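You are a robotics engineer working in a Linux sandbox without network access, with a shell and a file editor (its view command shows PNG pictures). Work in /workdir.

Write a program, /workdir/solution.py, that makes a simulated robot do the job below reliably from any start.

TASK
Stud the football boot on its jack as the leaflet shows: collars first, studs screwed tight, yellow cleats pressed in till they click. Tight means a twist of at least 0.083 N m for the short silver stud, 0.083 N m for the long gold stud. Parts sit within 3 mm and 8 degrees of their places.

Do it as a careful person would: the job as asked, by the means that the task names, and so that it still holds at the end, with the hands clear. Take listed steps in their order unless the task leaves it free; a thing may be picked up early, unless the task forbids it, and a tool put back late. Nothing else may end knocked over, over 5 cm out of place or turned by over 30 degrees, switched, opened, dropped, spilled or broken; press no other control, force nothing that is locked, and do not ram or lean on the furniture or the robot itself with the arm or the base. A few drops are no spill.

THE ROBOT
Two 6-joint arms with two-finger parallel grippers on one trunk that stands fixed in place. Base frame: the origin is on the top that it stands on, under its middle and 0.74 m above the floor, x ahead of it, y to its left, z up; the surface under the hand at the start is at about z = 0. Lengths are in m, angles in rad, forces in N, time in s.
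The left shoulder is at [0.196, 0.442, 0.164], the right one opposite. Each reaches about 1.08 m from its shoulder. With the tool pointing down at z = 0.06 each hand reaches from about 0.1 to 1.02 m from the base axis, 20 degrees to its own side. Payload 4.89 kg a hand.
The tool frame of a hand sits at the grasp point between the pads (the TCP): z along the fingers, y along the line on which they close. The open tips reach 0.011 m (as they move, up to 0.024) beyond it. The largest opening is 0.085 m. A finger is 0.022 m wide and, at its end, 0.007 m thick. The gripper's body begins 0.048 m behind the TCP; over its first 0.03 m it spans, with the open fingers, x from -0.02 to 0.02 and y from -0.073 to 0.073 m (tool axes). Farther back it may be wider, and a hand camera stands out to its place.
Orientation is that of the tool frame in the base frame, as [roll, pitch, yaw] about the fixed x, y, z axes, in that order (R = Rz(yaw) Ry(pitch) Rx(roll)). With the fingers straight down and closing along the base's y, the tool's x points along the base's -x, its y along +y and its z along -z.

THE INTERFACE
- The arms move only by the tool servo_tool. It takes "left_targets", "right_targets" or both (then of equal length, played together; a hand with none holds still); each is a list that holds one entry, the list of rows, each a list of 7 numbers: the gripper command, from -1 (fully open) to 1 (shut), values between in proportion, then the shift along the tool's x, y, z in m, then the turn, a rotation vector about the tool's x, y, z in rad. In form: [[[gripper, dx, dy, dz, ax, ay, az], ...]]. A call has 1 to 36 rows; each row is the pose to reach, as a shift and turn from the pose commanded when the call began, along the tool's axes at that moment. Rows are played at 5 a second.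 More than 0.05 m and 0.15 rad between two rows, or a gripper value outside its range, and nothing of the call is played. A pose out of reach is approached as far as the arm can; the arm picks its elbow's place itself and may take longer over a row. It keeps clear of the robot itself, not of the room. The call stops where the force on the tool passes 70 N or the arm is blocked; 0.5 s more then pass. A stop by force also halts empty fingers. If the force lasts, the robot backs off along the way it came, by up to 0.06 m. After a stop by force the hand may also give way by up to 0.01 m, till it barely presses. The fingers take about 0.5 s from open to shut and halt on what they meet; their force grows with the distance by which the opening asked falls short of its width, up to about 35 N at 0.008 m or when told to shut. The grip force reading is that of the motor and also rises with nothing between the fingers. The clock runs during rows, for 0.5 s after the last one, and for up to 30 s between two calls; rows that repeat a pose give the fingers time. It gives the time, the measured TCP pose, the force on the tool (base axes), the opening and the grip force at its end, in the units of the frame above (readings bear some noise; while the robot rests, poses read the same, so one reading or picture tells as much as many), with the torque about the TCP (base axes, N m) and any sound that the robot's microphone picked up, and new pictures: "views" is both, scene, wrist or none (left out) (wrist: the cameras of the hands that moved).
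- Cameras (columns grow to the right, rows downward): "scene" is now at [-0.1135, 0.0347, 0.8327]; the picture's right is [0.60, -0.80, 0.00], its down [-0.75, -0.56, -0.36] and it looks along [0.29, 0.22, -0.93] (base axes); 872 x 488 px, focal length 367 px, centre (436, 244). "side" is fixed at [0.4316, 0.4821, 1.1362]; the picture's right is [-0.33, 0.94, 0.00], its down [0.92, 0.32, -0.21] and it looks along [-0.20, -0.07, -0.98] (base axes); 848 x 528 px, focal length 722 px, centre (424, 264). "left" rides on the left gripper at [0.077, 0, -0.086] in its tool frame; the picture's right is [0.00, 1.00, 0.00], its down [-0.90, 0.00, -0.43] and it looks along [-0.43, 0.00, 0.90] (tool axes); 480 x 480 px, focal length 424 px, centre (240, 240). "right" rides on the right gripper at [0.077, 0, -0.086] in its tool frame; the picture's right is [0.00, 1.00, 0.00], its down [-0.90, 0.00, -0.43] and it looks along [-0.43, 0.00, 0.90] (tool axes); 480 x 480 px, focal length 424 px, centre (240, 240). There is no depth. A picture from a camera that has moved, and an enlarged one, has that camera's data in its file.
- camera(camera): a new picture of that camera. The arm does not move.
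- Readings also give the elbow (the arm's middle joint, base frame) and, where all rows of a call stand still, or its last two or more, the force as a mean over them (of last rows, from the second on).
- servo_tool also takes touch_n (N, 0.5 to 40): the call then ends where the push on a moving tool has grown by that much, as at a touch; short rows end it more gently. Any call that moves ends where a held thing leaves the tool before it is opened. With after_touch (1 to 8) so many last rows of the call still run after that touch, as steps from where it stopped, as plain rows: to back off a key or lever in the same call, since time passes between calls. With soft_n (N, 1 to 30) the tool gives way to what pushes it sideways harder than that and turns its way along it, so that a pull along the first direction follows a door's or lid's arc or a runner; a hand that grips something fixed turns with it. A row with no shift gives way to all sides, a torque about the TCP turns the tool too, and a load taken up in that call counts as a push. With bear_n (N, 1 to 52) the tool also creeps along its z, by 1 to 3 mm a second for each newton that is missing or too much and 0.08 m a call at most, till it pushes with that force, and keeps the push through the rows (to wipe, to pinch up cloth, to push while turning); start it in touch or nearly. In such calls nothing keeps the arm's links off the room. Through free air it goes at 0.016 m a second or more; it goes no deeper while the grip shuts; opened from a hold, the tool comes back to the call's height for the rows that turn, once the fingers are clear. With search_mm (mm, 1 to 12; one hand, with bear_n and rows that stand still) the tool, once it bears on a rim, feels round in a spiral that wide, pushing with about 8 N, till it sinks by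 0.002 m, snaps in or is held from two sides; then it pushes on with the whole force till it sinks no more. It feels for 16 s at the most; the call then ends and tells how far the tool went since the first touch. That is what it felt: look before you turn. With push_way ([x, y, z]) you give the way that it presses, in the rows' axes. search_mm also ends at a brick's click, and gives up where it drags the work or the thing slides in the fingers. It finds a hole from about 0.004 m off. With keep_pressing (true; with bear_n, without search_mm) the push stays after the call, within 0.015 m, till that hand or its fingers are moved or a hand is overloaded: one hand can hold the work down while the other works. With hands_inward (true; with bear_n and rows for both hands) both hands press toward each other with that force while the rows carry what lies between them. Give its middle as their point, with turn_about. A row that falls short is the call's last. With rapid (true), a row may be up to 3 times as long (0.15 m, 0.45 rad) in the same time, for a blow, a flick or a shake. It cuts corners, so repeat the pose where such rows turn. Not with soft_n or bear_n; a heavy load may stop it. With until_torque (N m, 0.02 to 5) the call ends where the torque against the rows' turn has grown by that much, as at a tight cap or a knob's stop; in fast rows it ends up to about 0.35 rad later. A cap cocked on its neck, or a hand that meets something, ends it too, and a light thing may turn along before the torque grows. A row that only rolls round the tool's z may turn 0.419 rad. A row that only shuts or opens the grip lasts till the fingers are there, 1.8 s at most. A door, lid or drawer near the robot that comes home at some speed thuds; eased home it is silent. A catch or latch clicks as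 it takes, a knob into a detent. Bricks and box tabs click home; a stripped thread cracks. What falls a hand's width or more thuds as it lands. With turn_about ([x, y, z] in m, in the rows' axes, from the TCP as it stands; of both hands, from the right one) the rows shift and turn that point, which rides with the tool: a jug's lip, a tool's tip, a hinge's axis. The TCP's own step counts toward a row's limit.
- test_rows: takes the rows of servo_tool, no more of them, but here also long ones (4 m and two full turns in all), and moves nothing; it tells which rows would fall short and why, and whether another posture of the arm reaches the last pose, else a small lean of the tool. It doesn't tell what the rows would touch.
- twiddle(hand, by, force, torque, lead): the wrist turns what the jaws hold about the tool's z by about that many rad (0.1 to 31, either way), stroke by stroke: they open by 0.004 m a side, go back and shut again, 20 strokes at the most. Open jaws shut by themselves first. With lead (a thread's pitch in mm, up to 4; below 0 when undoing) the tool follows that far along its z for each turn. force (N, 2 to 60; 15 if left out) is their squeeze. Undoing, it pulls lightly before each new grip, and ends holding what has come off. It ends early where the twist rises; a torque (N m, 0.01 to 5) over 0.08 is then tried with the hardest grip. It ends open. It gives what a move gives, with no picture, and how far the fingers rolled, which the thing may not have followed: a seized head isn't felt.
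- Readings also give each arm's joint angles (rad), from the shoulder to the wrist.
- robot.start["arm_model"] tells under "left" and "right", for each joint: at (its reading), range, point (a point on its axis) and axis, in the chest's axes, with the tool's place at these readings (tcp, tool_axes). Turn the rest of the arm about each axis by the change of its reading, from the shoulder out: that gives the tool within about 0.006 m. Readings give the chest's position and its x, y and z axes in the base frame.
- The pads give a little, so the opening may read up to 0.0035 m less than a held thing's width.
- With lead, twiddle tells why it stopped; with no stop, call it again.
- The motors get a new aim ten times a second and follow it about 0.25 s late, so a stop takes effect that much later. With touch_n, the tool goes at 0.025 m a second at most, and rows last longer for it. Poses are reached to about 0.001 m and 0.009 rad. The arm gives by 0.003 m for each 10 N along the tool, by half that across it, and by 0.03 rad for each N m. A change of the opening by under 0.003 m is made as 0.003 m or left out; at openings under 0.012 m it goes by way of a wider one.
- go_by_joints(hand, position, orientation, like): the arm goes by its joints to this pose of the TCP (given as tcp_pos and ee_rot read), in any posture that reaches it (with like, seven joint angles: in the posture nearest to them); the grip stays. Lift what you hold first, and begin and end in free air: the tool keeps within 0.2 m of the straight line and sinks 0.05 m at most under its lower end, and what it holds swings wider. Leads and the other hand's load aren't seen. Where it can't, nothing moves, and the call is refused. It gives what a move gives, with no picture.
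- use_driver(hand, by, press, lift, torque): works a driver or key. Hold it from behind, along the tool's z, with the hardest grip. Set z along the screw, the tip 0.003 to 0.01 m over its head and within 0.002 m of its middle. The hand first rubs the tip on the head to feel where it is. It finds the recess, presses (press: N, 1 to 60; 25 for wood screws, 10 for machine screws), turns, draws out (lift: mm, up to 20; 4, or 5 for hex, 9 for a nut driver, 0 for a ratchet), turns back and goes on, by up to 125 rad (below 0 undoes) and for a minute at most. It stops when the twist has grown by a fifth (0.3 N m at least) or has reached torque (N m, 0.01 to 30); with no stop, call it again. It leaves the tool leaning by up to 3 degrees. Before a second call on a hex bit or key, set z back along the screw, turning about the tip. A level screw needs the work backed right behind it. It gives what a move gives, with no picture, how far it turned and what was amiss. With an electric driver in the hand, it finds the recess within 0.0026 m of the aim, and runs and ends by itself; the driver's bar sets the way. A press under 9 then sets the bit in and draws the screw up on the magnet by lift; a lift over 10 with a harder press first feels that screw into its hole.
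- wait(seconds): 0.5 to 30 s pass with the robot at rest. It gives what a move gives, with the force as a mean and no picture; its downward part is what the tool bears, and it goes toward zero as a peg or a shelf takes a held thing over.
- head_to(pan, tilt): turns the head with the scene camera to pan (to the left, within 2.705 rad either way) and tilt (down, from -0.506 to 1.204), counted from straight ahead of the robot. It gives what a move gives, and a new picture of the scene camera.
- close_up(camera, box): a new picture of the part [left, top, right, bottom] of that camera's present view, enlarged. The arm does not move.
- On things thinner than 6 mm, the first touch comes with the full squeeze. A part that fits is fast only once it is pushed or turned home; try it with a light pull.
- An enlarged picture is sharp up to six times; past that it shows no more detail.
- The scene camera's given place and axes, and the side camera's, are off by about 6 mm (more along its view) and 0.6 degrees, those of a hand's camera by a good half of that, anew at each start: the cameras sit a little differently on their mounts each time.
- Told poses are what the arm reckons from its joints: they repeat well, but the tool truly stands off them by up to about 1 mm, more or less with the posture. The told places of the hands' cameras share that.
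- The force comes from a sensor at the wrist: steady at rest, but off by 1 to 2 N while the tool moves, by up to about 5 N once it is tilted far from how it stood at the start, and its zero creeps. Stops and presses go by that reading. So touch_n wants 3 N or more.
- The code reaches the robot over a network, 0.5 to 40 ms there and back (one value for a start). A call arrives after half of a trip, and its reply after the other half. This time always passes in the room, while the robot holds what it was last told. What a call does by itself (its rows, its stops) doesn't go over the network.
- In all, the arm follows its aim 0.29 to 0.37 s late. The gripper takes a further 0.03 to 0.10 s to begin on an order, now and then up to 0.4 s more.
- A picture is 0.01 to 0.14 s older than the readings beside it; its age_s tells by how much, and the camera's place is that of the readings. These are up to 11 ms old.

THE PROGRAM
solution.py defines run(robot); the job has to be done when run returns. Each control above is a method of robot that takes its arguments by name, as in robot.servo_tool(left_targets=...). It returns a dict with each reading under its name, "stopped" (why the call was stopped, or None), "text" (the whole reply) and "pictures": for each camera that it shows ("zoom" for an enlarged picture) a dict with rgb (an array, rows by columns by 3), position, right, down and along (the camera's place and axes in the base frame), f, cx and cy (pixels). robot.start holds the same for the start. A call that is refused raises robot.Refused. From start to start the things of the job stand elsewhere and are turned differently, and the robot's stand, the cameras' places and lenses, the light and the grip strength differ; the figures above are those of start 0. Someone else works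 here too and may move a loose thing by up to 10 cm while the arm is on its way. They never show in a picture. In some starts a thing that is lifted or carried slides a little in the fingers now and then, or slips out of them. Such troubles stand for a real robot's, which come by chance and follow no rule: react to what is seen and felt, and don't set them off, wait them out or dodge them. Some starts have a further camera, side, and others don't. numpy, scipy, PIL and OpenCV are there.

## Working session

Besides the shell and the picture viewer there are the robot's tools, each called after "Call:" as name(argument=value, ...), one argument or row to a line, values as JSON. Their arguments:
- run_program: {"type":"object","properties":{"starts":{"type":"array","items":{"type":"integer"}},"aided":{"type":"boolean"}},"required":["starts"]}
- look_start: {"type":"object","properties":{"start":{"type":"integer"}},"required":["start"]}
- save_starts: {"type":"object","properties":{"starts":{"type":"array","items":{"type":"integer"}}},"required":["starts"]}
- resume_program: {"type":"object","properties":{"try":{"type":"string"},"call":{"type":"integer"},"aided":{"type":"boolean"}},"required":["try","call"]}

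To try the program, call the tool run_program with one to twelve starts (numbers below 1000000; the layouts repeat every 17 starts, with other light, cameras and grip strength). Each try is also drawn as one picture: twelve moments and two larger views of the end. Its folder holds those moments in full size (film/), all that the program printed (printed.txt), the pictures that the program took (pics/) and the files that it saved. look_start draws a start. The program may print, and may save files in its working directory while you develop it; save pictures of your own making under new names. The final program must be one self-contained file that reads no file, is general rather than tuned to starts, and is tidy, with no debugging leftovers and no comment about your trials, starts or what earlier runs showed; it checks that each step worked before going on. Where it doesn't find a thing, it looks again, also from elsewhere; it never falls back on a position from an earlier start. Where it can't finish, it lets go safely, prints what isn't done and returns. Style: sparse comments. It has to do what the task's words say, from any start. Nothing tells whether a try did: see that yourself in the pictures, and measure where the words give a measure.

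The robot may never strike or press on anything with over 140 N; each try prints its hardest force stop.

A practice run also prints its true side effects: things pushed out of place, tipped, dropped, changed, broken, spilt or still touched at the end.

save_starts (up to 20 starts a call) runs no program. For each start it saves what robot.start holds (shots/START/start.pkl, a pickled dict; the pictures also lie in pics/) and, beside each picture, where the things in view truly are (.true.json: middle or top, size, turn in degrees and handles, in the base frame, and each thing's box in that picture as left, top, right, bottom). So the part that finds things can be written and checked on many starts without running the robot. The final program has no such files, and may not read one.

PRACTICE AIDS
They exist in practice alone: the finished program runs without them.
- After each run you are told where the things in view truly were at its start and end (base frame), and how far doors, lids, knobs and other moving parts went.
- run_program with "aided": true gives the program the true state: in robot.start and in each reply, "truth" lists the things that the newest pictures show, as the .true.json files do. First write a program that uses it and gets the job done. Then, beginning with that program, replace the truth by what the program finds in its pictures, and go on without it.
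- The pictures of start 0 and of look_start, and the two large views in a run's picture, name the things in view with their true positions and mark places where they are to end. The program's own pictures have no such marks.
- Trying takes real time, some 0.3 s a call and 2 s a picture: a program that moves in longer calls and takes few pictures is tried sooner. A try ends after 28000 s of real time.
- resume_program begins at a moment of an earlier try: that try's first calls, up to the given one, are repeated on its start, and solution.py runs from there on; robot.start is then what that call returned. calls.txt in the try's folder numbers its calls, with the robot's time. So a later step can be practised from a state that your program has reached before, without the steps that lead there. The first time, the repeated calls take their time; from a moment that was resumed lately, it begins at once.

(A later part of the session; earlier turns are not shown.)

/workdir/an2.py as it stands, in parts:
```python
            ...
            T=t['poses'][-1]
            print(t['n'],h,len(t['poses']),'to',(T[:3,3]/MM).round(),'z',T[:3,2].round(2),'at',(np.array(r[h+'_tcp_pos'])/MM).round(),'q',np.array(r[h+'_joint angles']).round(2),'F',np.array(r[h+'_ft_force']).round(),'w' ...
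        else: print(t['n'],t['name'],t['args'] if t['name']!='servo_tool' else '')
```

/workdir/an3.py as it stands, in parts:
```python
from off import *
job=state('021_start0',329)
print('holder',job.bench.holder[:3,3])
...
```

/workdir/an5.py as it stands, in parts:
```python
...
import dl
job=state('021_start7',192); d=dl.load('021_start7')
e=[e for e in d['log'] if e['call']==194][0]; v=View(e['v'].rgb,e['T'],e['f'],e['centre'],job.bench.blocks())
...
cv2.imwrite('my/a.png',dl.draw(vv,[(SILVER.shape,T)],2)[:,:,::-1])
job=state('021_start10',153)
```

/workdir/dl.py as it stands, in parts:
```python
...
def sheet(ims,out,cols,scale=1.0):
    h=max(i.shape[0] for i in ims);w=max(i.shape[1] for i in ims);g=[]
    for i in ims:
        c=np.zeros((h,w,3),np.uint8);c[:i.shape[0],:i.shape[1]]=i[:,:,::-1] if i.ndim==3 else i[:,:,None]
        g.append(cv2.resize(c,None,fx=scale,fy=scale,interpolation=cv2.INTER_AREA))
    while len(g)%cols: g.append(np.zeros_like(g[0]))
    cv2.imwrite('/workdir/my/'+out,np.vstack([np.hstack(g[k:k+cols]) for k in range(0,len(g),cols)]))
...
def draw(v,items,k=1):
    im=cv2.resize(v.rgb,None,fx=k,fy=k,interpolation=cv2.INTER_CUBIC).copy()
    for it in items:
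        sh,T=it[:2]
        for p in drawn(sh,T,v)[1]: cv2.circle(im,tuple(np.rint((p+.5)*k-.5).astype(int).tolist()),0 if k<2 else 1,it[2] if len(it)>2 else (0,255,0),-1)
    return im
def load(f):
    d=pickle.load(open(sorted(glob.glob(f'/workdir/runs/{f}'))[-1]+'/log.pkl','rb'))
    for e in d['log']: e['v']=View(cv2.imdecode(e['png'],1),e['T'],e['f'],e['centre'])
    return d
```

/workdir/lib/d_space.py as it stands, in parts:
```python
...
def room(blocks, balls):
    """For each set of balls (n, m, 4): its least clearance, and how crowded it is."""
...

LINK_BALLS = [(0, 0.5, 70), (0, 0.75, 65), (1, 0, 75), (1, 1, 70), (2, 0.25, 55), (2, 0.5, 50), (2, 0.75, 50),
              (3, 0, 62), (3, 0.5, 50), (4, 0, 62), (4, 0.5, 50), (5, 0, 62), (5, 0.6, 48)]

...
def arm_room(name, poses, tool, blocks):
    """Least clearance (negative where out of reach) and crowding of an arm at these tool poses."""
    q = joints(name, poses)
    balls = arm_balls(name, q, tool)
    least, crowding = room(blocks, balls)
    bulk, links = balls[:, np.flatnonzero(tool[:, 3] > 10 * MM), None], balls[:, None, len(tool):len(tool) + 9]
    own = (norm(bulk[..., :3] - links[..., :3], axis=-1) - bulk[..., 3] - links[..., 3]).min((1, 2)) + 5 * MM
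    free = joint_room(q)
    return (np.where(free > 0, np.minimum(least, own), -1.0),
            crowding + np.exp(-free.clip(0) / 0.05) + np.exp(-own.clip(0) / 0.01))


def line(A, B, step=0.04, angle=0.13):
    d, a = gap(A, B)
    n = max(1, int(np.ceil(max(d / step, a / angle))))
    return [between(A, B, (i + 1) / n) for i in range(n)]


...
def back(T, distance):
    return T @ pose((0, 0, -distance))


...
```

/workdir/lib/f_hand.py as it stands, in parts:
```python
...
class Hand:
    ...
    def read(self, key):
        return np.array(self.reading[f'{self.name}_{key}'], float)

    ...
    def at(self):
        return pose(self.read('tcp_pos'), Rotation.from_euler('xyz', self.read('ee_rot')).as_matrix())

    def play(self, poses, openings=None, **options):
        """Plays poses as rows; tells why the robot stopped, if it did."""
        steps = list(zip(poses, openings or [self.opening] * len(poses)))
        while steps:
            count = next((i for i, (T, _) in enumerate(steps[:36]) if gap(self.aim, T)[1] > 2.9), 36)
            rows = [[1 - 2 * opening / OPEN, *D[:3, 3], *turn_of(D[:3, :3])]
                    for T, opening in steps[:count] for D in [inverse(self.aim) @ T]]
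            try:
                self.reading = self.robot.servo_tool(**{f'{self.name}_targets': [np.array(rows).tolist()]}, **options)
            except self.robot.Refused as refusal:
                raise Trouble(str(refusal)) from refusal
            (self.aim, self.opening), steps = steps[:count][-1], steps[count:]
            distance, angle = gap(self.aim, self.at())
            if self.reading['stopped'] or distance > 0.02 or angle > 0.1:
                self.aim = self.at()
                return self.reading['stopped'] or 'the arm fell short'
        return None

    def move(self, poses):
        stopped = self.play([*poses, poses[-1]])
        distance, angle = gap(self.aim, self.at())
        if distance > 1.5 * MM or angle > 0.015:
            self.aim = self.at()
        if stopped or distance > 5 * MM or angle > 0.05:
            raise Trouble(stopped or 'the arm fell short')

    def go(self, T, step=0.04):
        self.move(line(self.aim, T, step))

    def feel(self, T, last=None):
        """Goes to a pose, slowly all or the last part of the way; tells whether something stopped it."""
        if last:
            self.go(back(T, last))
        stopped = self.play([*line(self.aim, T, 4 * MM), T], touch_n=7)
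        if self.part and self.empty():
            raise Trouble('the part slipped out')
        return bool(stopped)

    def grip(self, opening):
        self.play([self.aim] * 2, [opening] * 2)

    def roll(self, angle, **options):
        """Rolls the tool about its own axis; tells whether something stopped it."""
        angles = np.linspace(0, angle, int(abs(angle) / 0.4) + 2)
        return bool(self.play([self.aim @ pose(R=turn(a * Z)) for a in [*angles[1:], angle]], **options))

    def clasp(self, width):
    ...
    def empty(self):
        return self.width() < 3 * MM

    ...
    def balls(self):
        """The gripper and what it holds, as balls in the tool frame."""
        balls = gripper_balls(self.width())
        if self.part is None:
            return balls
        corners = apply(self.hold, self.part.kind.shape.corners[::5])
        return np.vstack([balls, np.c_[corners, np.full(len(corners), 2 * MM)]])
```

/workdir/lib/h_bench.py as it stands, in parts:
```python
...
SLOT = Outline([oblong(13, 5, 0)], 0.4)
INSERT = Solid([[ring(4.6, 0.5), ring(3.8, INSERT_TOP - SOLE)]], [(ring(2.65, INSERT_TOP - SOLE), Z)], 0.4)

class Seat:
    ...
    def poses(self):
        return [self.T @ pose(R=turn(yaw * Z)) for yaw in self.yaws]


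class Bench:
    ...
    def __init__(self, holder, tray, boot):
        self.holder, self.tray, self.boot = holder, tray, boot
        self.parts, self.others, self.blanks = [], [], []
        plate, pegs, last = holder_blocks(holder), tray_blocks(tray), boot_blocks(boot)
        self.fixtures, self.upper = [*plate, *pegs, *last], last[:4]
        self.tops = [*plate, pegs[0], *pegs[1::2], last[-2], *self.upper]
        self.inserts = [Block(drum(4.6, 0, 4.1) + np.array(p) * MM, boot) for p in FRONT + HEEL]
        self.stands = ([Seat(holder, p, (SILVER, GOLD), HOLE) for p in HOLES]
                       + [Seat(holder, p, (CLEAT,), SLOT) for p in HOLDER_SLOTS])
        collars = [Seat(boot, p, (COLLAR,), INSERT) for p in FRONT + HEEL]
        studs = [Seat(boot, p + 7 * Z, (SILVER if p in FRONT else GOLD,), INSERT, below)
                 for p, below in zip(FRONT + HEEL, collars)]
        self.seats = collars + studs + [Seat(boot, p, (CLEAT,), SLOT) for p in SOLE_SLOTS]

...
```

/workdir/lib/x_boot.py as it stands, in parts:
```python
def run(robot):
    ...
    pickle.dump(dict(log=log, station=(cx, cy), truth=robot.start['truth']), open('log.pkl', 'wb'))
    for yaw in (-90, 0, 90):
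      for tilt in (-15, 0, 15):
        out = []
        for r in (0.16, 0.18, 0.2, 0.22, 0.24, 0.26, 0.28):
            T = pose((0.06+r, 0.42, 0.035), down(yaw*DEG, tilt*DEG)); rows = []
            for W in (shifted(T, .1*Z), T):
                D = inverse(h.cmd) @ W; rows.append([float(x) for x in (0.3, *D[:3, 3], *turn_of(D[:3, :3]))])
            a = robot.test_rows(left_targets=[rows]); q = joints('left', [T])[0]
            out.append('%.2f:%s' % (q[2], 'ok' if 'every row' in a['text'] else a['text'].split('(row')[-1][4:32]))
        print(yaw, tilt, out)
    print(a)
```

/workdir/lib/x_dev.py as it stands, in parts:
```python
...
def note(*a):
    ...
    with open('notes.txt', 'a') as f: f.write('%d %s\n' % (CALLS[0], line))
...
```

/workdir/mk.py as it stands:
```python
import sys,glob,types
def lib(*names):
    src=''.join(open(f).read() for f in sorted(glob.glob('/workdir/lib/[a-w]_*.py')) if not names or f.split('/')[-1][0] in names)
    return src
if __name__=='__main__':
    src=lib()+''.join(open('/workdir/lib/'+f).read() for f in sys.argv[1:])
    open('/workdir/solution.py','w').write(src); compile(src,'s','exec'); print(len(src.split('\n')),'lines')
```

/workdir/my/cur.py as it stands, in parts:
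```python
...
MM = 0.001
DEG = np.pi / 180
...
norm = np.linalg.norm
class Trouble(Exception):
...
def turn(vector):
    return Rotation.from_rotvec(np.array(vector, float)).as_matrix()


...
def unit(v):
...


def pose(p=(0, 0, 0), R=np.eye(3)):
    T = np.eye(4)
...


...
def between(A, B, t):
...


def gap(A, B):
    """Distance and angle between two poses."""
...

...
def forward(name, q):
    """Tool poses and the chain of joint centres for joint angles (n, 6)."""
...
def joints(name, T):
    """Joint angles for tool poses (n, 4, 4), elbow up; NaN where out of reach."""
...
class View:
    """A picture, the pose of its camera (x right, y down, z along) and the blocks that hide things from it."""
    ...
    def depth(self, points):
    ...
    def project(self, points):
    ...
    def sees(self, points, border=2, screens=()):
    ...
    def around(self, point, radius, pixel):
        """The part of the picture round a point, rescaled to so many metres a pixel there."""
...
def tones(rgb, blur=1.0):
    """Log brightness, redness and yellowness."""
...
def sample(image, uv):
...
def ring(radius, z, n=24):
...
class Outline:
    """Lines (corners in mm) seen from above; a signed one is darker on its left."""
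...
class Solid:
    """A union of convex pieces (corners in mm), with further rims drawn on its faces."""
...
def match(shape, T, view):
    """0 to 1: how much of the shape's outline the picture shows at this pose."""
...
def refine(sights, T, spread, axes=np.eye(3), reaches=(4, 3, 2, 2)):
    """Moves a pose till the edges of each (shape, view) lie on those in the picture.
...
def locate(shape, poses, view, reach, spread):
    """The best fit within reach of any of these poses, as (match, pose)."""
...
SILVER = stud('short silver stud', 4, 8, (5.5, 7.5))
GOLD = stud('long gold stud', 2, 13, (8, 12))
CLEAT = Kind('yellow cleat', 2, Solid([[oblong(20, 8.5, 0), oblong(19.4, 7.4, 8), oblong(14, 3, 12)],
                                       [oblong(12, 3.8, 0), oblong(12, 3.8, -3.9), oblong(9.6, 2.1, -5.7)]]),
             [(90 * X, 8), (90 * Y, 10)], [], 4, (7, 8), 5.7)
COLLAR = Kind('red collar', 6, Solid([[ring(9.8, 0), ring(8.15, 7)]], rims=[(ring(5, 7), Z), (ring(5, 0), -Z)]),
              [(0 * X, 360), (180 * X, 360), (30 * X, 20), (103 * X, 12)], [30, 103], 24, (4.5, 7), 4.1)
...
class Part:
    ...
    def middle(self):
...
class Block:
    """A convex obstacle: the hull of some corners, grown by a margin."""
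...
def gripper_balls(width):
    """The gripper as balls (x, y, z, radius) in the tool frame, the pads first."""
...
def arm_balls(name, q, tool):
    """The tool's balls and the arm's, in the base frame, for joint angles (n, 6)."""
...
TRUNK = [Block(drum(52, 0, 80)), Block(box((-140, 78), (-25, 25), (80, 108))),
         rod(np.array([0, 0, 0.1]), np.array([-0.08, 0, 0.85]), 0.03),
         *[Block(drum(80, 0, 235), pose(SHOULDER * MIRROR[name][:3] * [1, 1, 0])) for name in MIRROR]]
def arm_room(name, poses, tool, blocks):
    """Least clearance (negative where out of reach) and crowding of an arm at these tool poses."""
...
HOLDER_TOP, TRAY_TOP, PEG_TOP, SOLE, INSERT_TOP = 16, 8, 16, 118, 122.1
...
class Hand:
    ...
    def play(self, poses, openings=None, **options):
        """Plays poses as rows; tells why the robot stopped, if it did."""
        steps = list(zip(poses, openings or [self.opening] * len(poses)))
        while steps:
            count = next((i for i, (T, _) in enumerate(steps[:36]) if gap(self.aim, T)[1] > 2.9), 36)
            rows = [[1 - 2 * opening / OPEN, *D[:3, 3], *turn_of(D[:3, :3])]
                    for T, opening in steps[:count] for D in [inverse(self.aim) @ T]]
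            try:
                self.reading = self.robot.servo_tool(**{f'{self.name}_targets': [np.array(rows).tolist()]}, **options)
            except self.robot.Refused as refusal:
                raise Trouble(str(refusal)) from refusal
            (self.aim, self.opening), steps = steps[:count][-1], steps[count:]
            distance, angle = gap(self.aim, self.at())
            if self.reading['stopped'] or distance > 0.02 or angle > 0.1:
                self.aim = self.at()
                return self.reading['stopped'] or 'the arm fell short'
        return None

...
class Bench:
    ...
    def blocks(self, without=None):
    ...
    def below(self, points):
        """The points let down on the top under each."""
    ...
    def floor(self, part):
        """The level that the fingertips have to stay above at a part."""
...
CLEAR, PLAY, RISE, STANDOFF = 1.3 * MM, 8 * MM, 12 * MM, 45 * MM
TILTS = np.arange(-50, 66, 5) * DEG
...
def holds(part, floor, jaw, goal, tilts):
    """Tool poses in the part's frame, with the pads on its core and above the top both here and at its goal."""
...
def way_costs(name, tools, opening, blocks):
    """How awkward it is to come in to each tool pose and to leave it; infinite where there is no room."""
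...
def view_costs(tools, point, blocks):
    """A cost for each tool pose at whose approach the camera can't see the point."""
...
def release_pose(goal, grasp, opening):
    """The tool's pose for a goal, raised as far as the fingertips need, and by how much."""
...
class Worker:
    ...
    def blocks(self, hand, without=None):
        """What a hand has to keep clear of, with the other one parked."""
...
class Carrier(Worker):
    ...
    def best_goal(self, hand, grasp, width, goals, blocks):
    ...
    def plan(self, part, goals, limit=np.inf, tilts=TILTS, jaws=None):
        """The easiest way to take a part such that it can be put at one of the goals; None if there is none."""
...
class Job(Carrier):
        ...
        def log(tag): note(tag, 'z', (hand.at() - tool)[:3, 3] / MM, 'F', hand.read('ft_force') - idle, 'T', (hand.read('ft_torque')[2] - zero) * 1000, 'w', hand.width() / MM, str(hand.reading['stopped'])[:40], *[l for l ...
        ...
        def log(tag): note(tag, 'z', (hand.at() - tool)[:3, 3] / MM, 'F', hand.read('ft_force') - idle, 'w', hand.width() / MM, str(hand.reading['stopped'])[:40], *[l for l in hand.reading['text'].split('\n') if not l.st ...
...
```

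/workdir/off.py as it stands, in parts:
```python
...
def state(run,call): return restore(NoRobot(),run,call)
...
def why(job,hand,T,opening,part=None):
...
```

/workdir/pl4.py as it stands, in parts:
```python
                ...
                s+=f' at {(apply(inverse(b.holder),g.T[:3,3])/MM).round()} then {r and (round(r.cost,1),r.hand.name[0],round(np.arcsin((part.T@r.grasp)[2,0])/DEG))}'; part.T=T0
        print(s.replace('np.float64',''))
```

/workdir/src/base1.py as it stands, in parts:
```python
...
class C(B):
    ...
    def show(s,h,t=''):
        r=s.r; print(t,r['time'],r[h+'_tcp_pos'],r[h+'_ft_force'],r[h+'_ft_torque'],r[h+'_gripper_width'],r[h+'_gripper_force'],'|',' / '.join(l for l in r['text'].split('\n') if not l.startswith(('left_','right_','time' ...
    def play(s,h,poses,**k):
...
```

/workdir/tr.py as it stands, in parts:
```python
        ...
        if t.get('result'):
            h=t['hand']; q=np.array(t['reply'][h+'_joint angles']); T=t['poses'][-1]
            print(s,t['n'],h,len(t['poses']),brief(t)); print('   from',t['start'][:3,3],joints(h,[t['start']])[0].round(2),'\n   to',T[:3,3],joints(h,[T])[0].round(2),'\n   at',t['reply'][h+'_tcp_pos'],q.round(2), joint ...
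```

```bash
cd /workdir && cat > an6.py <<'E'
from tr import *
import re,collections
msgs=collections.Counter()
for s in ('021_start0','021_start4','021_start7','021_start10'):
    d=load(s); tr=d['trace']; errs=[]
    for i,t in enumerate(tr):
        r=t['reply']
        for l in r['text'].split('\n'):
            if not l.startswith(('left_','right_','time','chest','head','stops so','hardest','left joints','right joints')): msgs[re.sub(r'[-\d.]+','#',l)[:200]]+=1
        if 'poses' in t and not t['result'] and len(t['poses'])==len(t['args'][t['hand']+'_targets'][0]):
            h=t['hand']; A=pose(r[h+'_tcp_pos'],Rotation.from_euler('xyz',r[h+'_ee_rot']).as_matrix())
            if norm(r[h+'_ft_force'])<5 and t['n']<500: errs.append((*gap(A,t['poses'][-1]),t['n']))
    e=np.array(errs); print(s,len(e),np.quantile(e[:,0],[.5,.9,.97,1])/MM,np.quantile(e[:,1],[.5,.9,.97,1])/DEG,[int(x) for x in e[e[:,0]>.0015,2]])
for m,c in msgs.most_common(): print(c,m)
import glob
for f in sorted(glob.glob('runs/0[12]*/log.pkl')):
    try: d=pickle.load(open(f,'rb'))
    except Exception as e: continue
    if not isinstance(d,dict): continue
    for t in d.get('trace',[]):
        r=t['reply']
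        if "robot's body" in r['text'] or 'other arm' in r['text'] or 'meet' in r['text']:
            h='left' if 'left_targets' in t['args'] else 'right'
            q=np.array(r[h+'_joint angles']); A=pose(r[h+'_tcp_pos'],Rotation.from_euler('xyz',r[h+'_ee_rot']).as_matrix())
            q=joints(h,[A]); ch=forward(h,q)[1][0]; B=arm_balls(h,q,gripper_balls(r[h+'_gripper_width']))[0][:-13]
            dd=norm(B[:,:3]-ch[0],axis=1)-B[:,3]
            print(f[5:17],t['n'],h,q[0].round(2),'to housing centre %.0f ball %d'%(dd.min()/MM,dd.argmin()),((B[dd.argmin(),:3]-ch[0])/MM).round(),'model %.0f'%(arm_room(h,[A],gripper_balls(r[h+'_gripper_width']),TRUNK)[0][0]/MM))
E
python3 an6.py
```

```text
021_start0 338 [0.7365 1.1111 1.455  4.4374] [0.2117 0.3285 0.3817 0.7165] [289, 333, 356, 374, 439, 450, 458, 465, 466]
021_start4 341 [0.6859 1.1843 1.5882 7.9777] [0.2326 0.36   0.4092 0.4625] [209, 210, 211, 216, 217, 218, 219, 245, 254, 263, 289, 310, 369, 387, 396, 466]
021_start7 277 [ 0.7192  1.4213  2.0867 12.186 ] [0.245  0.4421 0.5006 4.4619] [98, 106, 142, 147, 172, 177, 233, 247, 273, 310, 311, 340, 368, 370, 374, 378, 406, 412, 422, 436, 446, 482, 486]
021_start10 232 [0.6371 1.1119 1.3494 3.2521] [0.2302 0.4131 0.5032 0.6219] [91, 93, 95, 292, 295]
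461 # times; it has an f, cx and cy of its own
219 taken
15 right hand out of reach, approached as far as the arm can: row # (row #: the arm would meet the robot's body; short by # m and # rad)
8 stopped in row # (left hand): the torque grew by the amount asked; the commanded pose is now the measured one
4 the right forearm leant on something, up to # N
4 stopped in row # (left hand): the held thing left the tool; the commanded pose is now the measured one
4 heard: snap
3 stopped in row # (right hand): the held thing left the tool; the commanded pose is now the measured one
2 stopped in row # (right hand): the force on the tool passed its limit at # N (the readings are from after the stop); the commanded pose is now the measured one
2 stopped in row # (right hand): the force on the tool changed by as much as was asked; the commanded pose now lies on the row's line, as far along as the tool got
2 stopped in row # (left hand): the force on the tool changed by as much as was asked; the commanded pose now lies on the row's line, as far along as the tool got
1 stopped in row # (right hand): the arm was blocked; the commanded pose is now the measured one
1 left hand out of reach, approached as far as the arm can: row # (row #: the arm would meet the robot's body; short by # m and # rad)
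1 heard: thud
018_start0/l 96 left [1.05 0.68 1.05 1.32 1.46 0.24] to housing centre 605 ball 85 [ 280. -551.  127.] model 30
018_start0/l 97 left [1.05 0.68 1.06 1.32 1.46 0.24] to housing centre 604 ball 85 [ 280. -550.  127.] model 30
018_start12/ 95 left [ 1.07  0.74  0.99  1.36  1.61 -0.09] to housing centre 622 ball 85 [ 318. -555.  109.] model 30
018_start12/ 96 left [ 1.07  0.74  0.99  1.35  1.61 -0.09] to housing centre 622 ball 85 [ 318. -555.  109.] model 30
018_start14/ 94 left [1.09 0.47 1.47 1.73 1.19 1.05] to housing centre 549 ball 47 [ 219. -515.   28.] model 30
018_start14/ 95 left [1.09 0.47 1.47 1.73 1.19 1.05] to housing centre 549 ball 47 [ 219. -515.   27.] model 30
018_start9/l 93 left [ 1.14  0.45  1.46  1.51  1.75 -0.41] to housing centre 517 ball 85 [ 275. -453.  117.] model 30
021_start0/l 531 left [-1.45 -0.79  2.48  1.38  1.35  0.94] to housing centre 84 ball 47 [30. 84. 33.] model 30
021_start4/l 208 right [-1.09  0.17  2.62  1.66  1.32  0.12] to housing centre 80 ball 85 [ 81. -62. -25.] model 30
021_start4/l 216 right [-1.09  0.16  2.62  1.66  1.32  0.12] to housing centre 78 ball 85 [ 81. -62. -24.] model 30
021_start7/l 288 right [-1.76 -0.94  2.59  1.57  1.16  1.37] to housing centre 88 ball 69 [ 56. -79.  22.] model 30
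021_start7/l 582 right [-0.32 -0.62  2.68  1.75  1.41  0.47] to housing centre 78 ball 85 [97. 28. 23.] model 28
021_start7/l 583 right [-0.33 -0.63  2.68  1.75  1.41  0.47] to housing centre 77 ball 85 [96. 27. 23.] model 29
021_start7/l 584 right [-0.33 -0.63  2.68  1.75  1.41  0.47] to housing centre 77 ball 85 [96. 27. 23.] model 29
021_start7/l 585 right [-0.33 -0.63  2.68  1.75  1.41  0.47] to housing centre 77 ball 85 [96. 27. 23.] model 29
021_start7/l 586 right [-0.33 -0.63  2.68  1.74  1.41  0.47] to housing centre 77 ball 85 [96. 27. 23.] model 29
021_start7/l 587 right [-0.33 -0.63  2.68  1.75  1.41  0.47] to housing centre 77 ball 85 [96. 27. 23.] model 29
021_start7/l 588 right [-0.33 -0.63  2.68  1.75  1.41  0.47] to housing centre 77 ball 85 [96. 27. 23.] model 29
021_start7/l 589 right [-0.33 -0.63  2.68  1.75  1.41  0.47] to housing centre 77 ball 85 [96. 27. 23.] model 29
021_start7/l 590 right [-0.33 -0.63  2.68  1.74  1.41  0.47] to housing centre 77 ball 85 [96. 27. 23.] model 29
021_start7/l 591 right [-0.33 -0.63  2.68  1.75  1.41  0.47] to housing centre 77 ball 85 [96. 27. 23.] model 29
021_start7/l 592 right [-0.33 -0.63  2.68  1.75  1.41  0.47] to housing centre 77 ball 85 [96. 27. 23.] model 29
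021_start7/l 593 right [-0.33 -0.63  2.68  1.75  1.41  0.47] to housing centre 77 ball 85 [96. 27. 23.] model 29
```

```bash
cd /workdir && cat > an7.py <<'E'
from tr import *
import glob
for f in sorted(glob.glob('runs/0[12]*/log.pkl')):
    try: d=pickle.load(open(f,'rb'))
    except Exception as e: continue
    if not isinstance(d,dict): continue
    g=[(h,t['reply'][h+'_gripper_force']) for t in d.get('trace',[]) for h in ('left','right') if .012<t['reply'][h+'_gripper_width']<.0155 and t['reply'][h+'_gripper_force']>10]
    if g: print(f,[ (h,np.median([x for k,x in g if k==h])) for h in ('left','right') if any(k==h for k,_ in g)])
d=load('021_start4')
for t in d['trace']:
    if t['n'] in (708,709,712,713,714,1151): print(t['reply']['text'],'\n', list(t['reply']))
E
python3 an7.py | cut -c1-260 | awk '!/^right_|chest|head pan|elbow/' | head -90; cat > an8.py <<'E'
from off import *
import dl
NAME={'short silver stud':SILVER,'long gold stud':GOLD}
for run in ('021_start0','021_start4','021_start7','021_start10','020_start14','020_start4'):
    d=dl.load(run); out={SILVER:[],GOLD:[]}
    for e in d['log']:
        if e['box'] is None: continue
        v=View(e['v'].rgb,e['T'],e['f'],e['centre'])
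        for x in e['truth'] or []:
            k=NAME.get(x['name']); c=np.array(x['centre'])
            if k and v.sees(c[None],60)[0] and v.depth(c)>.17 and c[2]<.03:
                w=v.around(c,.02,.3*MM); top=c+(k.middle[2]*0+.004 if x['tilt']<10 else 0)*Z
                t=np.median(sample(tones(w.rgb),w.project(top+ring(.004,0,16))),0); out[k].append((round(float(t[2]),2),'s' if x['tilt']<10 else 'l'))
    for k in out: print(run,k.name[:6],'standing',sorted(a for a,b in out[k] if b=='s')[::2],'lying',sorted(a for a,b in out[k] if b=='l')[::2])
E
python3 an8.py
```

```text
021_start0 short  standing [-0.02, 0.0, 0.0, 0.0, 0.0, 0.03] lying [-0.01, 0.0, -0.0, 0.01, 0.02, 0.03, 0.04, 0.06, 0.07]
021_start0 long g standing [0.06, 0.52, 0.56, 0.59, 0.59, 0.6] lying [0.0, 0.09, 0.65]
021_start4 short  standing [-0.01, -0.0, 0.01, 0.01, 0.02, 0.02, 0.02, 0.02, 0.05, 0.05] lying [0.01, 0.01, 0.02, 0.03, 0.04, 0.04, 0.05, 0.05, 0.07]
021_start4 long g standing [0.48, 0.55, 0.6] lying [0.09, 0.55, 0.6, 0.61]
021_start7 short  standing [-0.03, -0.01, 0.04] lying [-0.0, 0.01, 0.01, 0.02, 0.03, 0.03]
021_start7 long g standing [0.48, 0.5, 0.56] lying [0.03, 0.57, 0.61]
021_start10 short  standing [-0.01, 0.01, 0.01] lying [0.0, -0.0, 0.01, 0.01, 0.01, 0.02, 0.03, 0.04, 0.05]
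021_start10 long g standing [0.06, 0.5] lying [0.01, 0.45, 0.57, 0.59, 0.6]
020_start14 short  standing [] lying [-0.01, 0.04, 0.04, 0.05, 0.09]
020_start14 long g standing [] lying [0.09, 0.13, 0.18, 0.61]
020_start4 short  standing [0.01, 0.01, 0.02, 0.03, 0.07] lying [0.0, 0.0, 0.01, 0.02, 0.02, 0.02, 0.03, 0.03, 0.03, 0.03, 0.03, 0.04, 0.04, 0.04, 0.04, 0.05, 0.05, 0.06, 0.07]
020_start4 long g standing [0.5, 0.53] lying [0.01, 0.09, 0.2, 0.46, 0.54, 0.59, 0.6, 0.63]Traceback (most recent call last):
  File "/workdir/an7.py", line 7, in <module>
    g=[(h,t['reply'][h+'_gripper_force']) for t in d.get('trace',[]) for h in ('left','right') if .012<t['reply'][h+'_gripper_width']<.0155 and t['reply'][h+'_gripper_force']>10]
                                                                                                       ~~~~~~~~~~^^^^^^^^^^^^^^^^^^^^
KeyError: 'left_gripper_width'
```

```bash
cd /workdir && sed -i "s/if .012<t\['reply'\]\[h+'_gripper_width'\]/if .012<t['reply'].get(h+'_gripper_width',0)/" an7.py && python3 an7.py | cut -c1-260 | awk '!/^right_|chest|head pan|elbow/' | sed 's/np.float64//g' | head -70; ls *.py | tr '\n' ' '
```

```text
runs/019_start0/log.pkl [('right', (22.1))]
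runs/020_start0/log.pkl [('right', (22.2))]
runs/020_start14/log.pkl [('right', (22.65))]
runs/020_start4/log.pkl [('right', (23.0))]
runs/021_start0/log.pkl [('left', (34.8)), ('right', (34.9))]
runs/021_start10/log.pkl [('left', (42.8)), ('right', (42.8))]
runs/021_start4/log.pkl [('left', (35.8)), ('right', (35.8))]
runs/021_start7/log.pkl [('right', (33.849999999999994))]
time: 1214.3
left_tcp_pos: [0.3857, -0.0261, 0.1524]
left_ee_rot: [-3.14, 0.002, 1.777]
left_ft_force: [-0.9, -1.2, 0.2]
left_ft_torque: [0.11, -0.16, -0.04]
left_gripper_width: 0.0128
left_gripper_force: 36.1
left_joint angles: [0.695, 0.213, 0.0, 1.848, 2.063, 1.569, -0.67]
left joints allow a turn about the tool's z of: [2.269, -3.665]
stopped in row 4 (left hand): the torque grew by the amount asked; the commanded pose is now the measured one 
time: 1215.8
left_tcp_pos: [0.3857, -0.0261, 0.1524]
left_ee_rot: [3.142, 0.002, 1.689]
left_ft_force: [-0.2, -0.2, 0.2]
left_mean force: [-0.41, -0.24, 0.21]
left_ft_torque: [0.02, -0.05, 0.07]
left_gripper_width: 0.0128
left_gripper_force: 36.1
left_joint angles: [0.695, 0.213, 0.0, 1.848, 2.063, 1.571, -0.757]
left joints allow a turn about the tool's z of: [2.269, -3.665]
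time: 1220.0
left_tcp_pos: [0.3857, -0.0261, 0.1524]
left_ee_rot: [-3.141, 0.0, 1.391]
left_ft_force: [0.2, -0.6, -0.3]
left_mean force: [-0.47, 0.12, -0.01]
left_ft_torque: [0.02, -0.09, 0.11]
left_gripper_width: 0.0131
left_gripper_force: 35.2
left_joint angles: [0.695, 0.213, 0.0, 1.848, 2.061, 1.571, -1.056]
left joints allow a turn about the tool's z of: [1.92, -4.014]
time: 1221.5
left_tcp_pos: [0.3857, -0.0261, 0.1524]
left_ee_rot: [3.141, 0.0, 1.29]
left_ft_force: [-0.7, -0.3, 0.1]
left_mean force: [-0.66, -0.07, 0.28]
left_ft_torque: [0.01, -0.09, 0.12]
left_gripper_width: 0.0131
left_gripper_force: 35.9
left_joint angles: [0.695, 0.215, 0.0, 1.848, 2.061, 1.571, -1.157]
left joints allow a turn about the tool's z of: [1.745, -4.189]
time: 1222.9
left_tcp_pos: [0.3857, -0.0261, 0.1524]
left_ee_rot: [-3.139, 0.0, 1.194]
left_ft_force: [-0.3, -0.5, -0.6]
left_mean force: [-0.48, -0.07, -0.15]
left_ft_torque: [0.04, -0.1, 0.15]
left_gripper_width: 0.0131
left_gripper_force: 36.3
left_joint angles: [0.695, 0.215, 0.0, 1.848, 2.061, 1.571, -1.253]
left joints allow a turn about the tool's z of: [1.745, -4.189]
time: 1919.9
left_tcp_pos: [0.408, -0.0557, 0.1539]
left_ee_rot: [3.131, 0.03, -3.141]
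left_ft_force: [-4.8, 2.2, 18.8]
left_mean force: [-4.71, 2.14, 18.18]
left_ft_torque: [0.04, 0.03, 0.02]
left_gripper_width: 0.0
left_gripper_force: 25.8
left_joint angles: [0.723, 0.291, 0.0, 1.747, 2.054, 1.599, 0.721]
left joints allow a turn about the tool's z of: [3.665, -2.269]
heard: snap 
an1.py an2.py an3.py an4.py an5.py an6.py an7.py an8.py ba0.py ba1.py cal.py dims.py dims2.py dl.py fc.py fc2.py feas.py feas2.py ft.py id.py id2.py id3.py id4.py lay.py mk.py mont.py ms.py off.py pl.py pl2.py pl3.py pl4.py pl5.py pl6.py solution.py st.py sv.py sv2.py sv3.py t1.py t2.py t3.py tl.py tr.py zs.py 
```

```bash
cd /workdir && cat > an9.py <<'E'
from off import *
for call in (153,170,172):
    job=state('021_start10',call); b=job.bench
    part=[p for p in b.parts if p.kind is CLEAT and p.seat is None][0]
    goals=job.goals(b.stands,part); print(call,part.middle()/MM,part.T[:3,:3].round(2).tolist(),len(goals))
    p=job.plan(part,goals); print(' plan',p and (p.cost,p.hand.name))
    for jaw in part.kind.jaws:
        width=np.ptp(part.kind.shape.corners@jaw)
        for c,g in holds(part,b.floor(part),jaw,goals[0],TILTS):
            for hand in job.hands:
                w=way_costs(hand.name,np.array([part.T@g]),width+PLAY,job.blocks(hand,part))[0]
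                if w<np.inf:
                    gc=job.best_goal(hand,g,width,goals,job.blocks(hand,part))[0]
                    print('  ',hand.name,jaw.round(),'tilt %.0f own %.1f way %.1f goal %.1f view %.1f'%(np.arcsin((part.T@g)[2,0])/DEG,c,w,gc,view_costs([part.T@g],part.middle(),job.blocks(hand,part))[0]),[why(job,hand,release_pose(G,g,width+PLAY)[0],width+PLAY,part) for G in goals])
E
python3 an9.py
```

```text
153 [372.1029  81.0596  20.2605] [[0.01, 0.0, -1.0], [-1.0, -0.0, -0.01], [-0.0, 1.0, 0.0]] 2
 plan (np.float64(5.628660054889789), 'left')
   left [1. 0. 0.] tilt 60 own 2.8 way 1.1 goal 1.2 view 0.0 ['fix0:b4:1 fix14:b85:-6 fix15:b85:-15', 'fix0:b4:1']
   left [1. 0. 0.] tilt 65 own 2.3 way 1.7 goal 1.2 view 0.0 ['fix0:b4:1 fix14:b85:-9 fix15:b85:-13', 'fix0:b4:1']
170 [328.8954  38.8282  20.2501] [[1.0, -0.0, 0.0], [0.0, 0.0, -1.0], [0.0, 1.0, 0.0]] 2
 plan (np.float64(4.892249201247357), 'left')
   right [1. 0. 0.] tilt 65 own 2.3 way 1.1 goal 1.5 view 0.0 ['fix0:b4:1 fix14:b85:-9 fix15:b85:-13', 'fix0:b4:1']
   left [1. 0. 0.] tilt 65 own 2.3 way 1.1 goal 1.3 view 0.0 ['fix0:b4:1 fix14:b85:-9 fix15:b85:-13', 'fix0:b4:1']
172 [329.1524  39.1344  20.0688] [[1.0, -0.0, 0.0], [0.0, -0.06, -1.0], [0.0, 1.0, -0.06]] 2
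 plan None
```

```bash
cd /workdir && cat > an10.py <<'E'
from off import *
import dl
def blk(dct):
    b=Block.__new__(Block); b.__dict__.update(dct); return b
ALL=Outline([ring(8.15,0),ring(5,0),ring(2.65,-2.9)],.4,signed=False)
TOP=Outline([ring(8.15,0),ring(5,0)],.4,signed=False)
BORE=Outline([ring(2.65,-2.9)],.3)
ims=[]
for run,c0,calls in (('021_start4',519,(529,557,638,757,864,963,1031)),('021_start0',720,(764,865,965,992,1075,1142))):
    job=state(run,c0); d=dl.load(run); tr={t['n']:t for t in d['trace']}
    for c in calls:
        e=[e for e in d['log'] if e['call']==c][0]; v=View(e['v'].rgb,e['T'],e['f'],e['centre'],[blk(x) for x in e['screens']])
        h=e['hand']; tgt=tr[c+1]['poses'][-1][:3,3]
        seat=min(job.bench.seats[6:12],key=lambda s:norm((s.T[:3,3]-tgt)[:2]))
        rows=[]
        for n in range(c+14,c+80):
            r=tr[n]['reply']
            if tr[n]['name']!='servo_tool': break
            T=pose(r[h+'_tcp_pos'],Rotation.from_euler('xyz',r[h+'_ee_rot']).as_matrix())
            if .0125<r[h+'_gripper_width']<.0132 and n>c+28: rows.append((*T[:2,1],T[:2,1]@(T[:2,3]-seat.T[:2,3])/MM))
        rows=np.array(rows); ax=np.linalg.lstsq(rows[:,:2],rows[:,2],rcond=None) if len(rows)>5 else None
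        out=[]
        for m in (ALL,TOP,COLLAR.shape):
            S=seat.T if m is not COLLAR.shape else seat.below.T
            q,T=locate(m,[S],v,.004,[2*MM,2*MM,0,0,0,0]); out.append('%.2f%s'%(q,((T-S)[:2,3]/MM).round(1)))
            if m is TOP:
                w=v.around(T[:3,3],.014,.1*MM); B=refine([(BORE,w)],T,[MM,MM,0,0,0,0],reaches=(6,4,2)); out.append('bore %.2f%s'%(match(BORE,B,w),((B-S)[:2,3]/MM).round(1))); ims.append(dl.draw(w,[(TOP,T),(BORE,B,(255,255,0))]))
        print(run,c,'cam dir',unit((v.eye-seat.T[:3,3])[:2]).round(1),'axis',ax and (ax[0].round(1),np.sqrt(ax[1]/len(rows)).round(2)),*out)
dl.sheet(ims,'a.png',5)
E
python3 an10.py
```

```text
021_start4 529 cam dir [-0.7  0.7] axis None 0.93[0.2 0.3] 0.92[0.2 0.3] bore 0.97[0.2 0.3] 0.92[0.3 0.2]
021_start4 557 cam dir [-0.5  0.9] axis None 0.93[-0.7  0.5] 0.92[-0.8  0.6] bore 0.96[-0.5  0.4] 0.93[-0.6  0.5]
021_start4 638 cam dir [1.  0.3] axis (array([ 0.3, -0. ]), array([0.06])) 0.90[0.1 0. ] 0.89[0. 0.] bore 0.96[0.2 0. ] 0.90[0. 0.]
021_start4 757 cam dir [0.7 0.7] axis None 0.93[0.5 0.1] 0.93[0.5 0.1] bore 0.96[0.3 0.3] 0.93[0.5 0. ]
021_start4 864 cam dir [-1.  -0.2] axis (array([ 0.5, -0.1]), array([0.1])) 0.92[-0.3 -0.3] 0.91[-0.4 -0.3] bore 0.96[-0.  -0.1] 0.92[-0.3 -0.3]
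021_start4 963 cam dir [1. 0.] axis (array([ 0.4, -0.2]), array([0.06])) 0.92[ 0.1 -0.3] 0.91[ 0.1 -0.3] bore 0.96[ 0.3 -0.2] 0.92[ 0.1 -0.3]
021_start4 1031 cam dir [-1. -0.] axis (array([-0. , -0.3]), array([0.12])) 0.92[-0.3 -0.9] 0.91[-0.3 -0.9] bore 0.96[-0.2 -0.6] 0.92[-0.3 -0.9]
021_start0 764 cam dir [-0. -1.] axis None 0.92[ 0.4 -0.3] 0.91[ 0.4 -0.3] bore 0.91[-0.1 -0.2] 0.92[ 0.4 -0.2]
021_start0 865 cam dir [-1.  0.] axis (array([ 0.5, -0. ]), array([0.11])) 0.90[-0.1  0.2] 0.90[-0.2  0.3] bore 0.93[-0.  -0.1] 0.91[-0.   0.4]
021_start0 965 cam dir [ 1. -0.] axis None 0.91[0.6 0.2] 0.91[0.6 0.2] bore 0.90[ 0.8 -0. ] 0.92[0.5 0.2]
021_start0 992 cam dir [-1.  0.] axis (array([ 0.4, -0.6]), array([0.12])) 0.90[ 0.2 -1. ] 0.88[ 0.2 -1. ] bore 0.91[ 0.1 -0.9] 0.90[ 0.3 -0.9]
021_start0 1075 cam dir [-1. -0.] axis (array([-1.8,  0.8]), array([6.4])) 0.92[-0.1 -0.2] 0.91[-0.1 -0.2] bore 0.90[-0.2 -0.5] 0.92[-0.1 -0.2]
021_start0 1142 cam dir [-0.9 -0.5] axis (array([-0.6,  0.9]), array([7.3])) 0.74[ 3.  -0.2] 0.76[ 2.9 -0.2] bore 0.28[3.7 0. ] 0.82[ 3.  -0.1]
```

View /workdir/my/a.png

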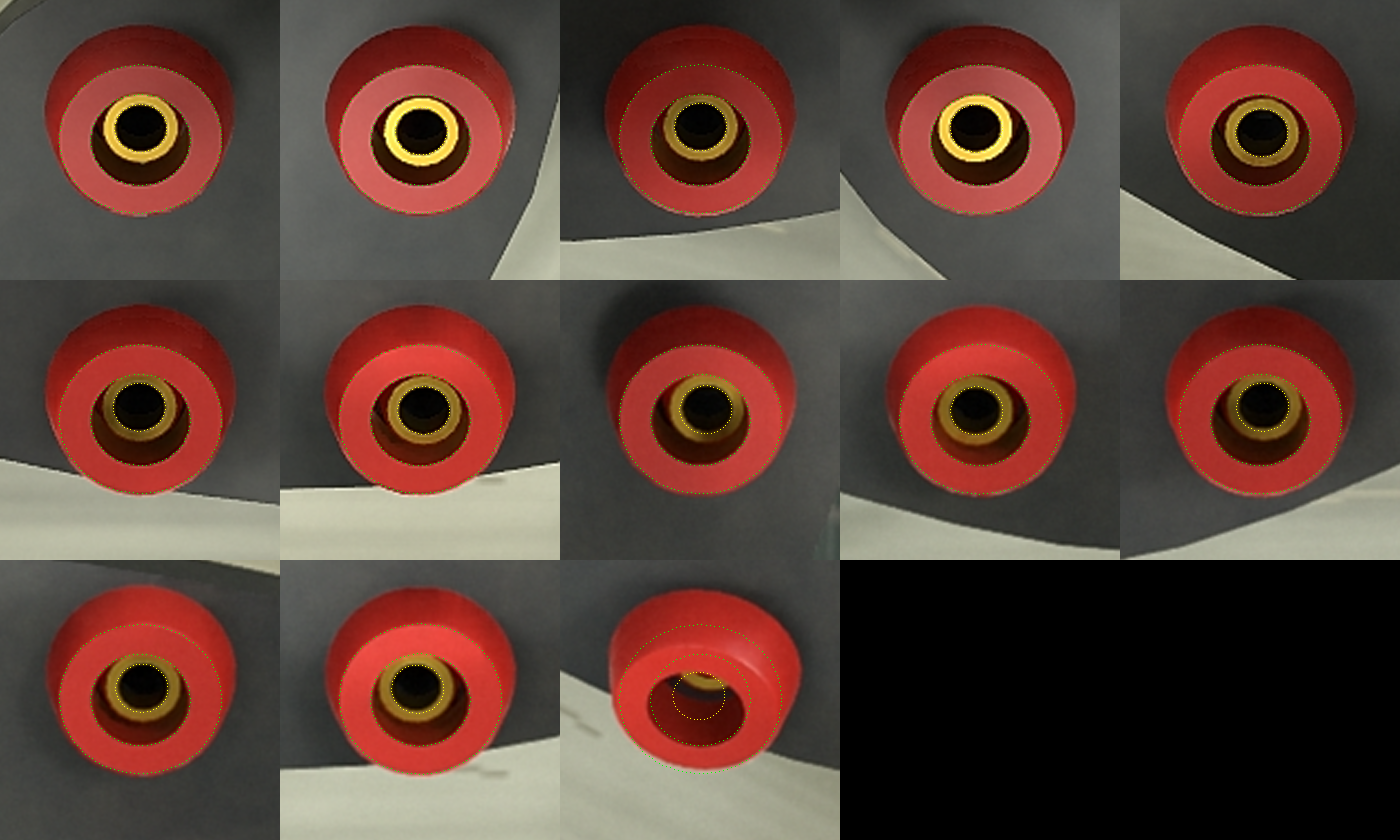

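```bash
cd /workdir && cp -r lib lib_v1 && python3 - <<'E'
import re
def sub(f,a,b):
    s=open('lib/'+f).read(); assert s.count(a)==1,(f,a[:60],s.count(a)); open('lib/'+f,'w').write(s.replace(a,b))
sub('d_space.py','''LINK_BALLS = [(0, 0.5, 70), (0, 0.75, 65), (1, 0, 75), (1, 1, 70), (2, 0.25, 55), (2, 0.5, 50), (2, 0.75, 50),
              (3, 0, 62), (3, 0.5, 50), (4, 0, 62), (4, 0.5, 50), (5, 0, 62), (5, 0.6, 48)]''',
'''# Link, place along it and radius: four balls for the wrist, nine for the arm and two for the shoulder.
LINK_BALLS = [(5, 0.6, 48), (5, 0, 62), (4, 0.5, 50), (4, 0, 62), (3, 0.5, 50), (3, 0, 62), (2, 0.75, 50), (2, 0.5, 50),
              (2, 0.25, 55), (1, 1, 70), (1, 0, 75), (0, 0.75, 65), (0, 0.5, 70), (0, 0.25, 72), (0, 0, 97)]''')
sub('d_space.py','''    least, crowding = room(blocks, balls)
    bulk, links = balls[:, np.flatnonzero(tool[:, 3] > 10 * MM), None], balls[:, None, len(tool):len(tool) + 9]''',
'''    least, crowding = room(blocks, balls[:, :-2])
    bulk, links = balls[:, np.flatnonzero(tool[:, 3] > 8 * MM), None], balls[:, None, -11:]''')
sub('f_hand.py','''            distance, angle = gap(self.aim, self.at())
            if self.reading['stopped'] or distance > 0.02 or angle > 0.1:
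                self.aim = self.at()
                return self.reading['stopped'] or 'the arm fell short'
        return None

    def move(self, poses):
        stopped = self.play([*poses, poses[-1]])
        distance, angle = gap(self.aim, self.at())
        if distance > 1.5 * MM or angle > 0.015:
            self.aim = self.at()
        if stopped or distance > 5 * MM or angle > 0.05:
            raise Trouble(stopped or 'the arm fell short')

    def go(self, T, step=0.04):
        self.move(line(self.aim, T, step))

    def feel(self, T, last=None):
        """Goes to a pose, slowly all or the last part of the way; tells whether something stopped it."""
        if last:
            self.go(back(T, last))
        stopped = self.play([*line(self.aim, T, 4 * MM), T], touch_n=7)
        if self.part and self.empty():
            raise Trouble('the part slipped out')
        return bool(stopped)

    def grip(self, opening):
        self.play([self.aim] * 2, [opening] * 2)

    def roll(self, angle, **options):
        """Rolls the tool about its own axis; tells whether something stopped it."""
        angles = np.linspace(0, angle, int(abs(angle) / 0.4) + 2)
        return bool(self.play([self.aim @ pose(R=turn(a * Z)) for a in [*angles[1:], angle]], **options))
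''','''            stopped = self.reading['stopped'] or ('out of reach' in self.reading['text'] and 'the arm fell short')
            if stopped:
                self.aim = self.at()
                if 'asked' not in stopped:
                    raise Trouble(stopped)
                return True
        return False

    def miss(self):
        """How far the tool is from its aim, where 1 is as far as it may be at rest in free air."""
        return max(np.divide(gap(self.aim, self.at()), (1.6 * MM, 0.015)))

    def move(self, poses):
        self.play([*poses, poses[-1]])
        if self.miss() > 1:
            self.play([self.aim] * 2)
        if (miss := self.miss()) > 1.2:
            self.aim = self.at()
            note('resync', miss)
        if miss > 3:
            raise Trouble('the arm was held up')

    def go(self, T, step=0.04):
        self.move(line(self.aim, T, step))

    def feel(self, T):
        """Goes slowly to a pose; tells whether something stopped it."""
        start, way = self.aim, (T - self.aim)[:3, 3]
        touched = self.play([*line(start, T, 4 * MM), T], touch_n=7)
        if touched:
            self.aim = between(start, T, (self.aim - start)[:3, 3] @ way / (way @ way))
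        return touched

    def bear(self, T):
        """Aims at a pose that may lie beyond a stop, and gives the upward force on the hand."""
        self.play([*line(self.aim, T, 4 * MM), T, T])
        return self.read('mean force')[2]

    def grip(self, opening):
        self.play([self.aim] * 3, [opening] * 3)

    def roll(self, angle, **options):
        """Rolls the tool about its own axis; tells whether a torque stopped it."""
        angles = np.linspace(0, angle, int(abs(angle) / 0.4) + 2)
        return self.play([self.aim @ pose(R=turn(a * Z)) for a in [*angles[1:], angle]], **options)
''')
sub('f_hand.py','"""Plays poses as rows; tells why the robot stopped, if it did."""','"""Plays poses as rows; tells whether the touch or torque asked for ended them."""')
sub('h_bench.py','INSERT = Solid([[ring(4.6, 0.5), ring(3.8, INSERT_TOP - SOLE)]], [(ring(2.65, INSERT_TOP - SOLE), Z)], 0.4)','BORE = Outline([ring(2.65, INSERT_TOP - SOLE)], 0.4)')
s=open('lib/h_bench.py').read().replace(', INSERT)',', BORE)').replace(', INSERT, below)',', BORE, below)'); open('lib/h_bench.py','w').write(s)
E
python3 - <<'E'
from dl import *
d=load('021_start4'); print([k for k in d['trace'][708]['reply']])
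E
cat id4.py | head -40
```

```text
['stopped', 'text', 'time', 'left_tcp_pos', 'left_ee_rot', 'left_ft_force', 'left_mean force', 'left_ft_torque', 'left_gripper_width', 'left_gripper_force', 'left_joint angles', 'left_elbow', 'right_tcp_pos', 'right_ee_rot', 'right_ft_force', 'right_mean force', 'right_ft_torque', 'right_gripper_width', 'right_gripper_force', 'right_joint angles', 'right_elbow', "left joints allow a turn about the tool's z of", 'chest position', 'chest axes', 'head pan, tilt']
from id import *
R=pickle.load(open('my/id.pkl','rb'))
def thread(T,v):
    z=np.arange(-9,-1,.1); side=unit(np.cross(T[:3,2],v.eye-T[:3,3])); up=np.cross(side,T[:3,2])
    P=T[:3,3]+(z[:,None]*T[:3,2]+np.linspace(-1.2,1.2,5)[:,None,None]*side+2*up)*MM
    g=np.log(v.colours(P).mean(-1)+20); hp=g-ndimage.gaussian_filter1d(g,4,axis=1)
    sp=np.sqrt((abs(np.fft.rfft(hp*np.hanning(80),axis=1))**2).mean(0))/20
    return np.quantile(abs(np.diff(ndimage.gaussian_filter1d(hp,1,axis=1),axis=1)).reshape(5,-1)[:,:76].reshape(5,4,19).mean((0,2)),0)*100, sp[4:15]*100
for s,v,p,k,fits in R:
    for q,part in fits:
        if part.kind.name==SILVER.name and (k is None and q>.5 or k and k.name==SILVER.name) or part.kind.name==GOLD.name and k and k.name==GOLD.name:
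            a,b=thread(part.T,v); print(s,k and k.name[:6],'%.2f %.2f'%(q,a),b.round().astype(int), '%.2f'%(v.depth(p)/v.f/MM))
```

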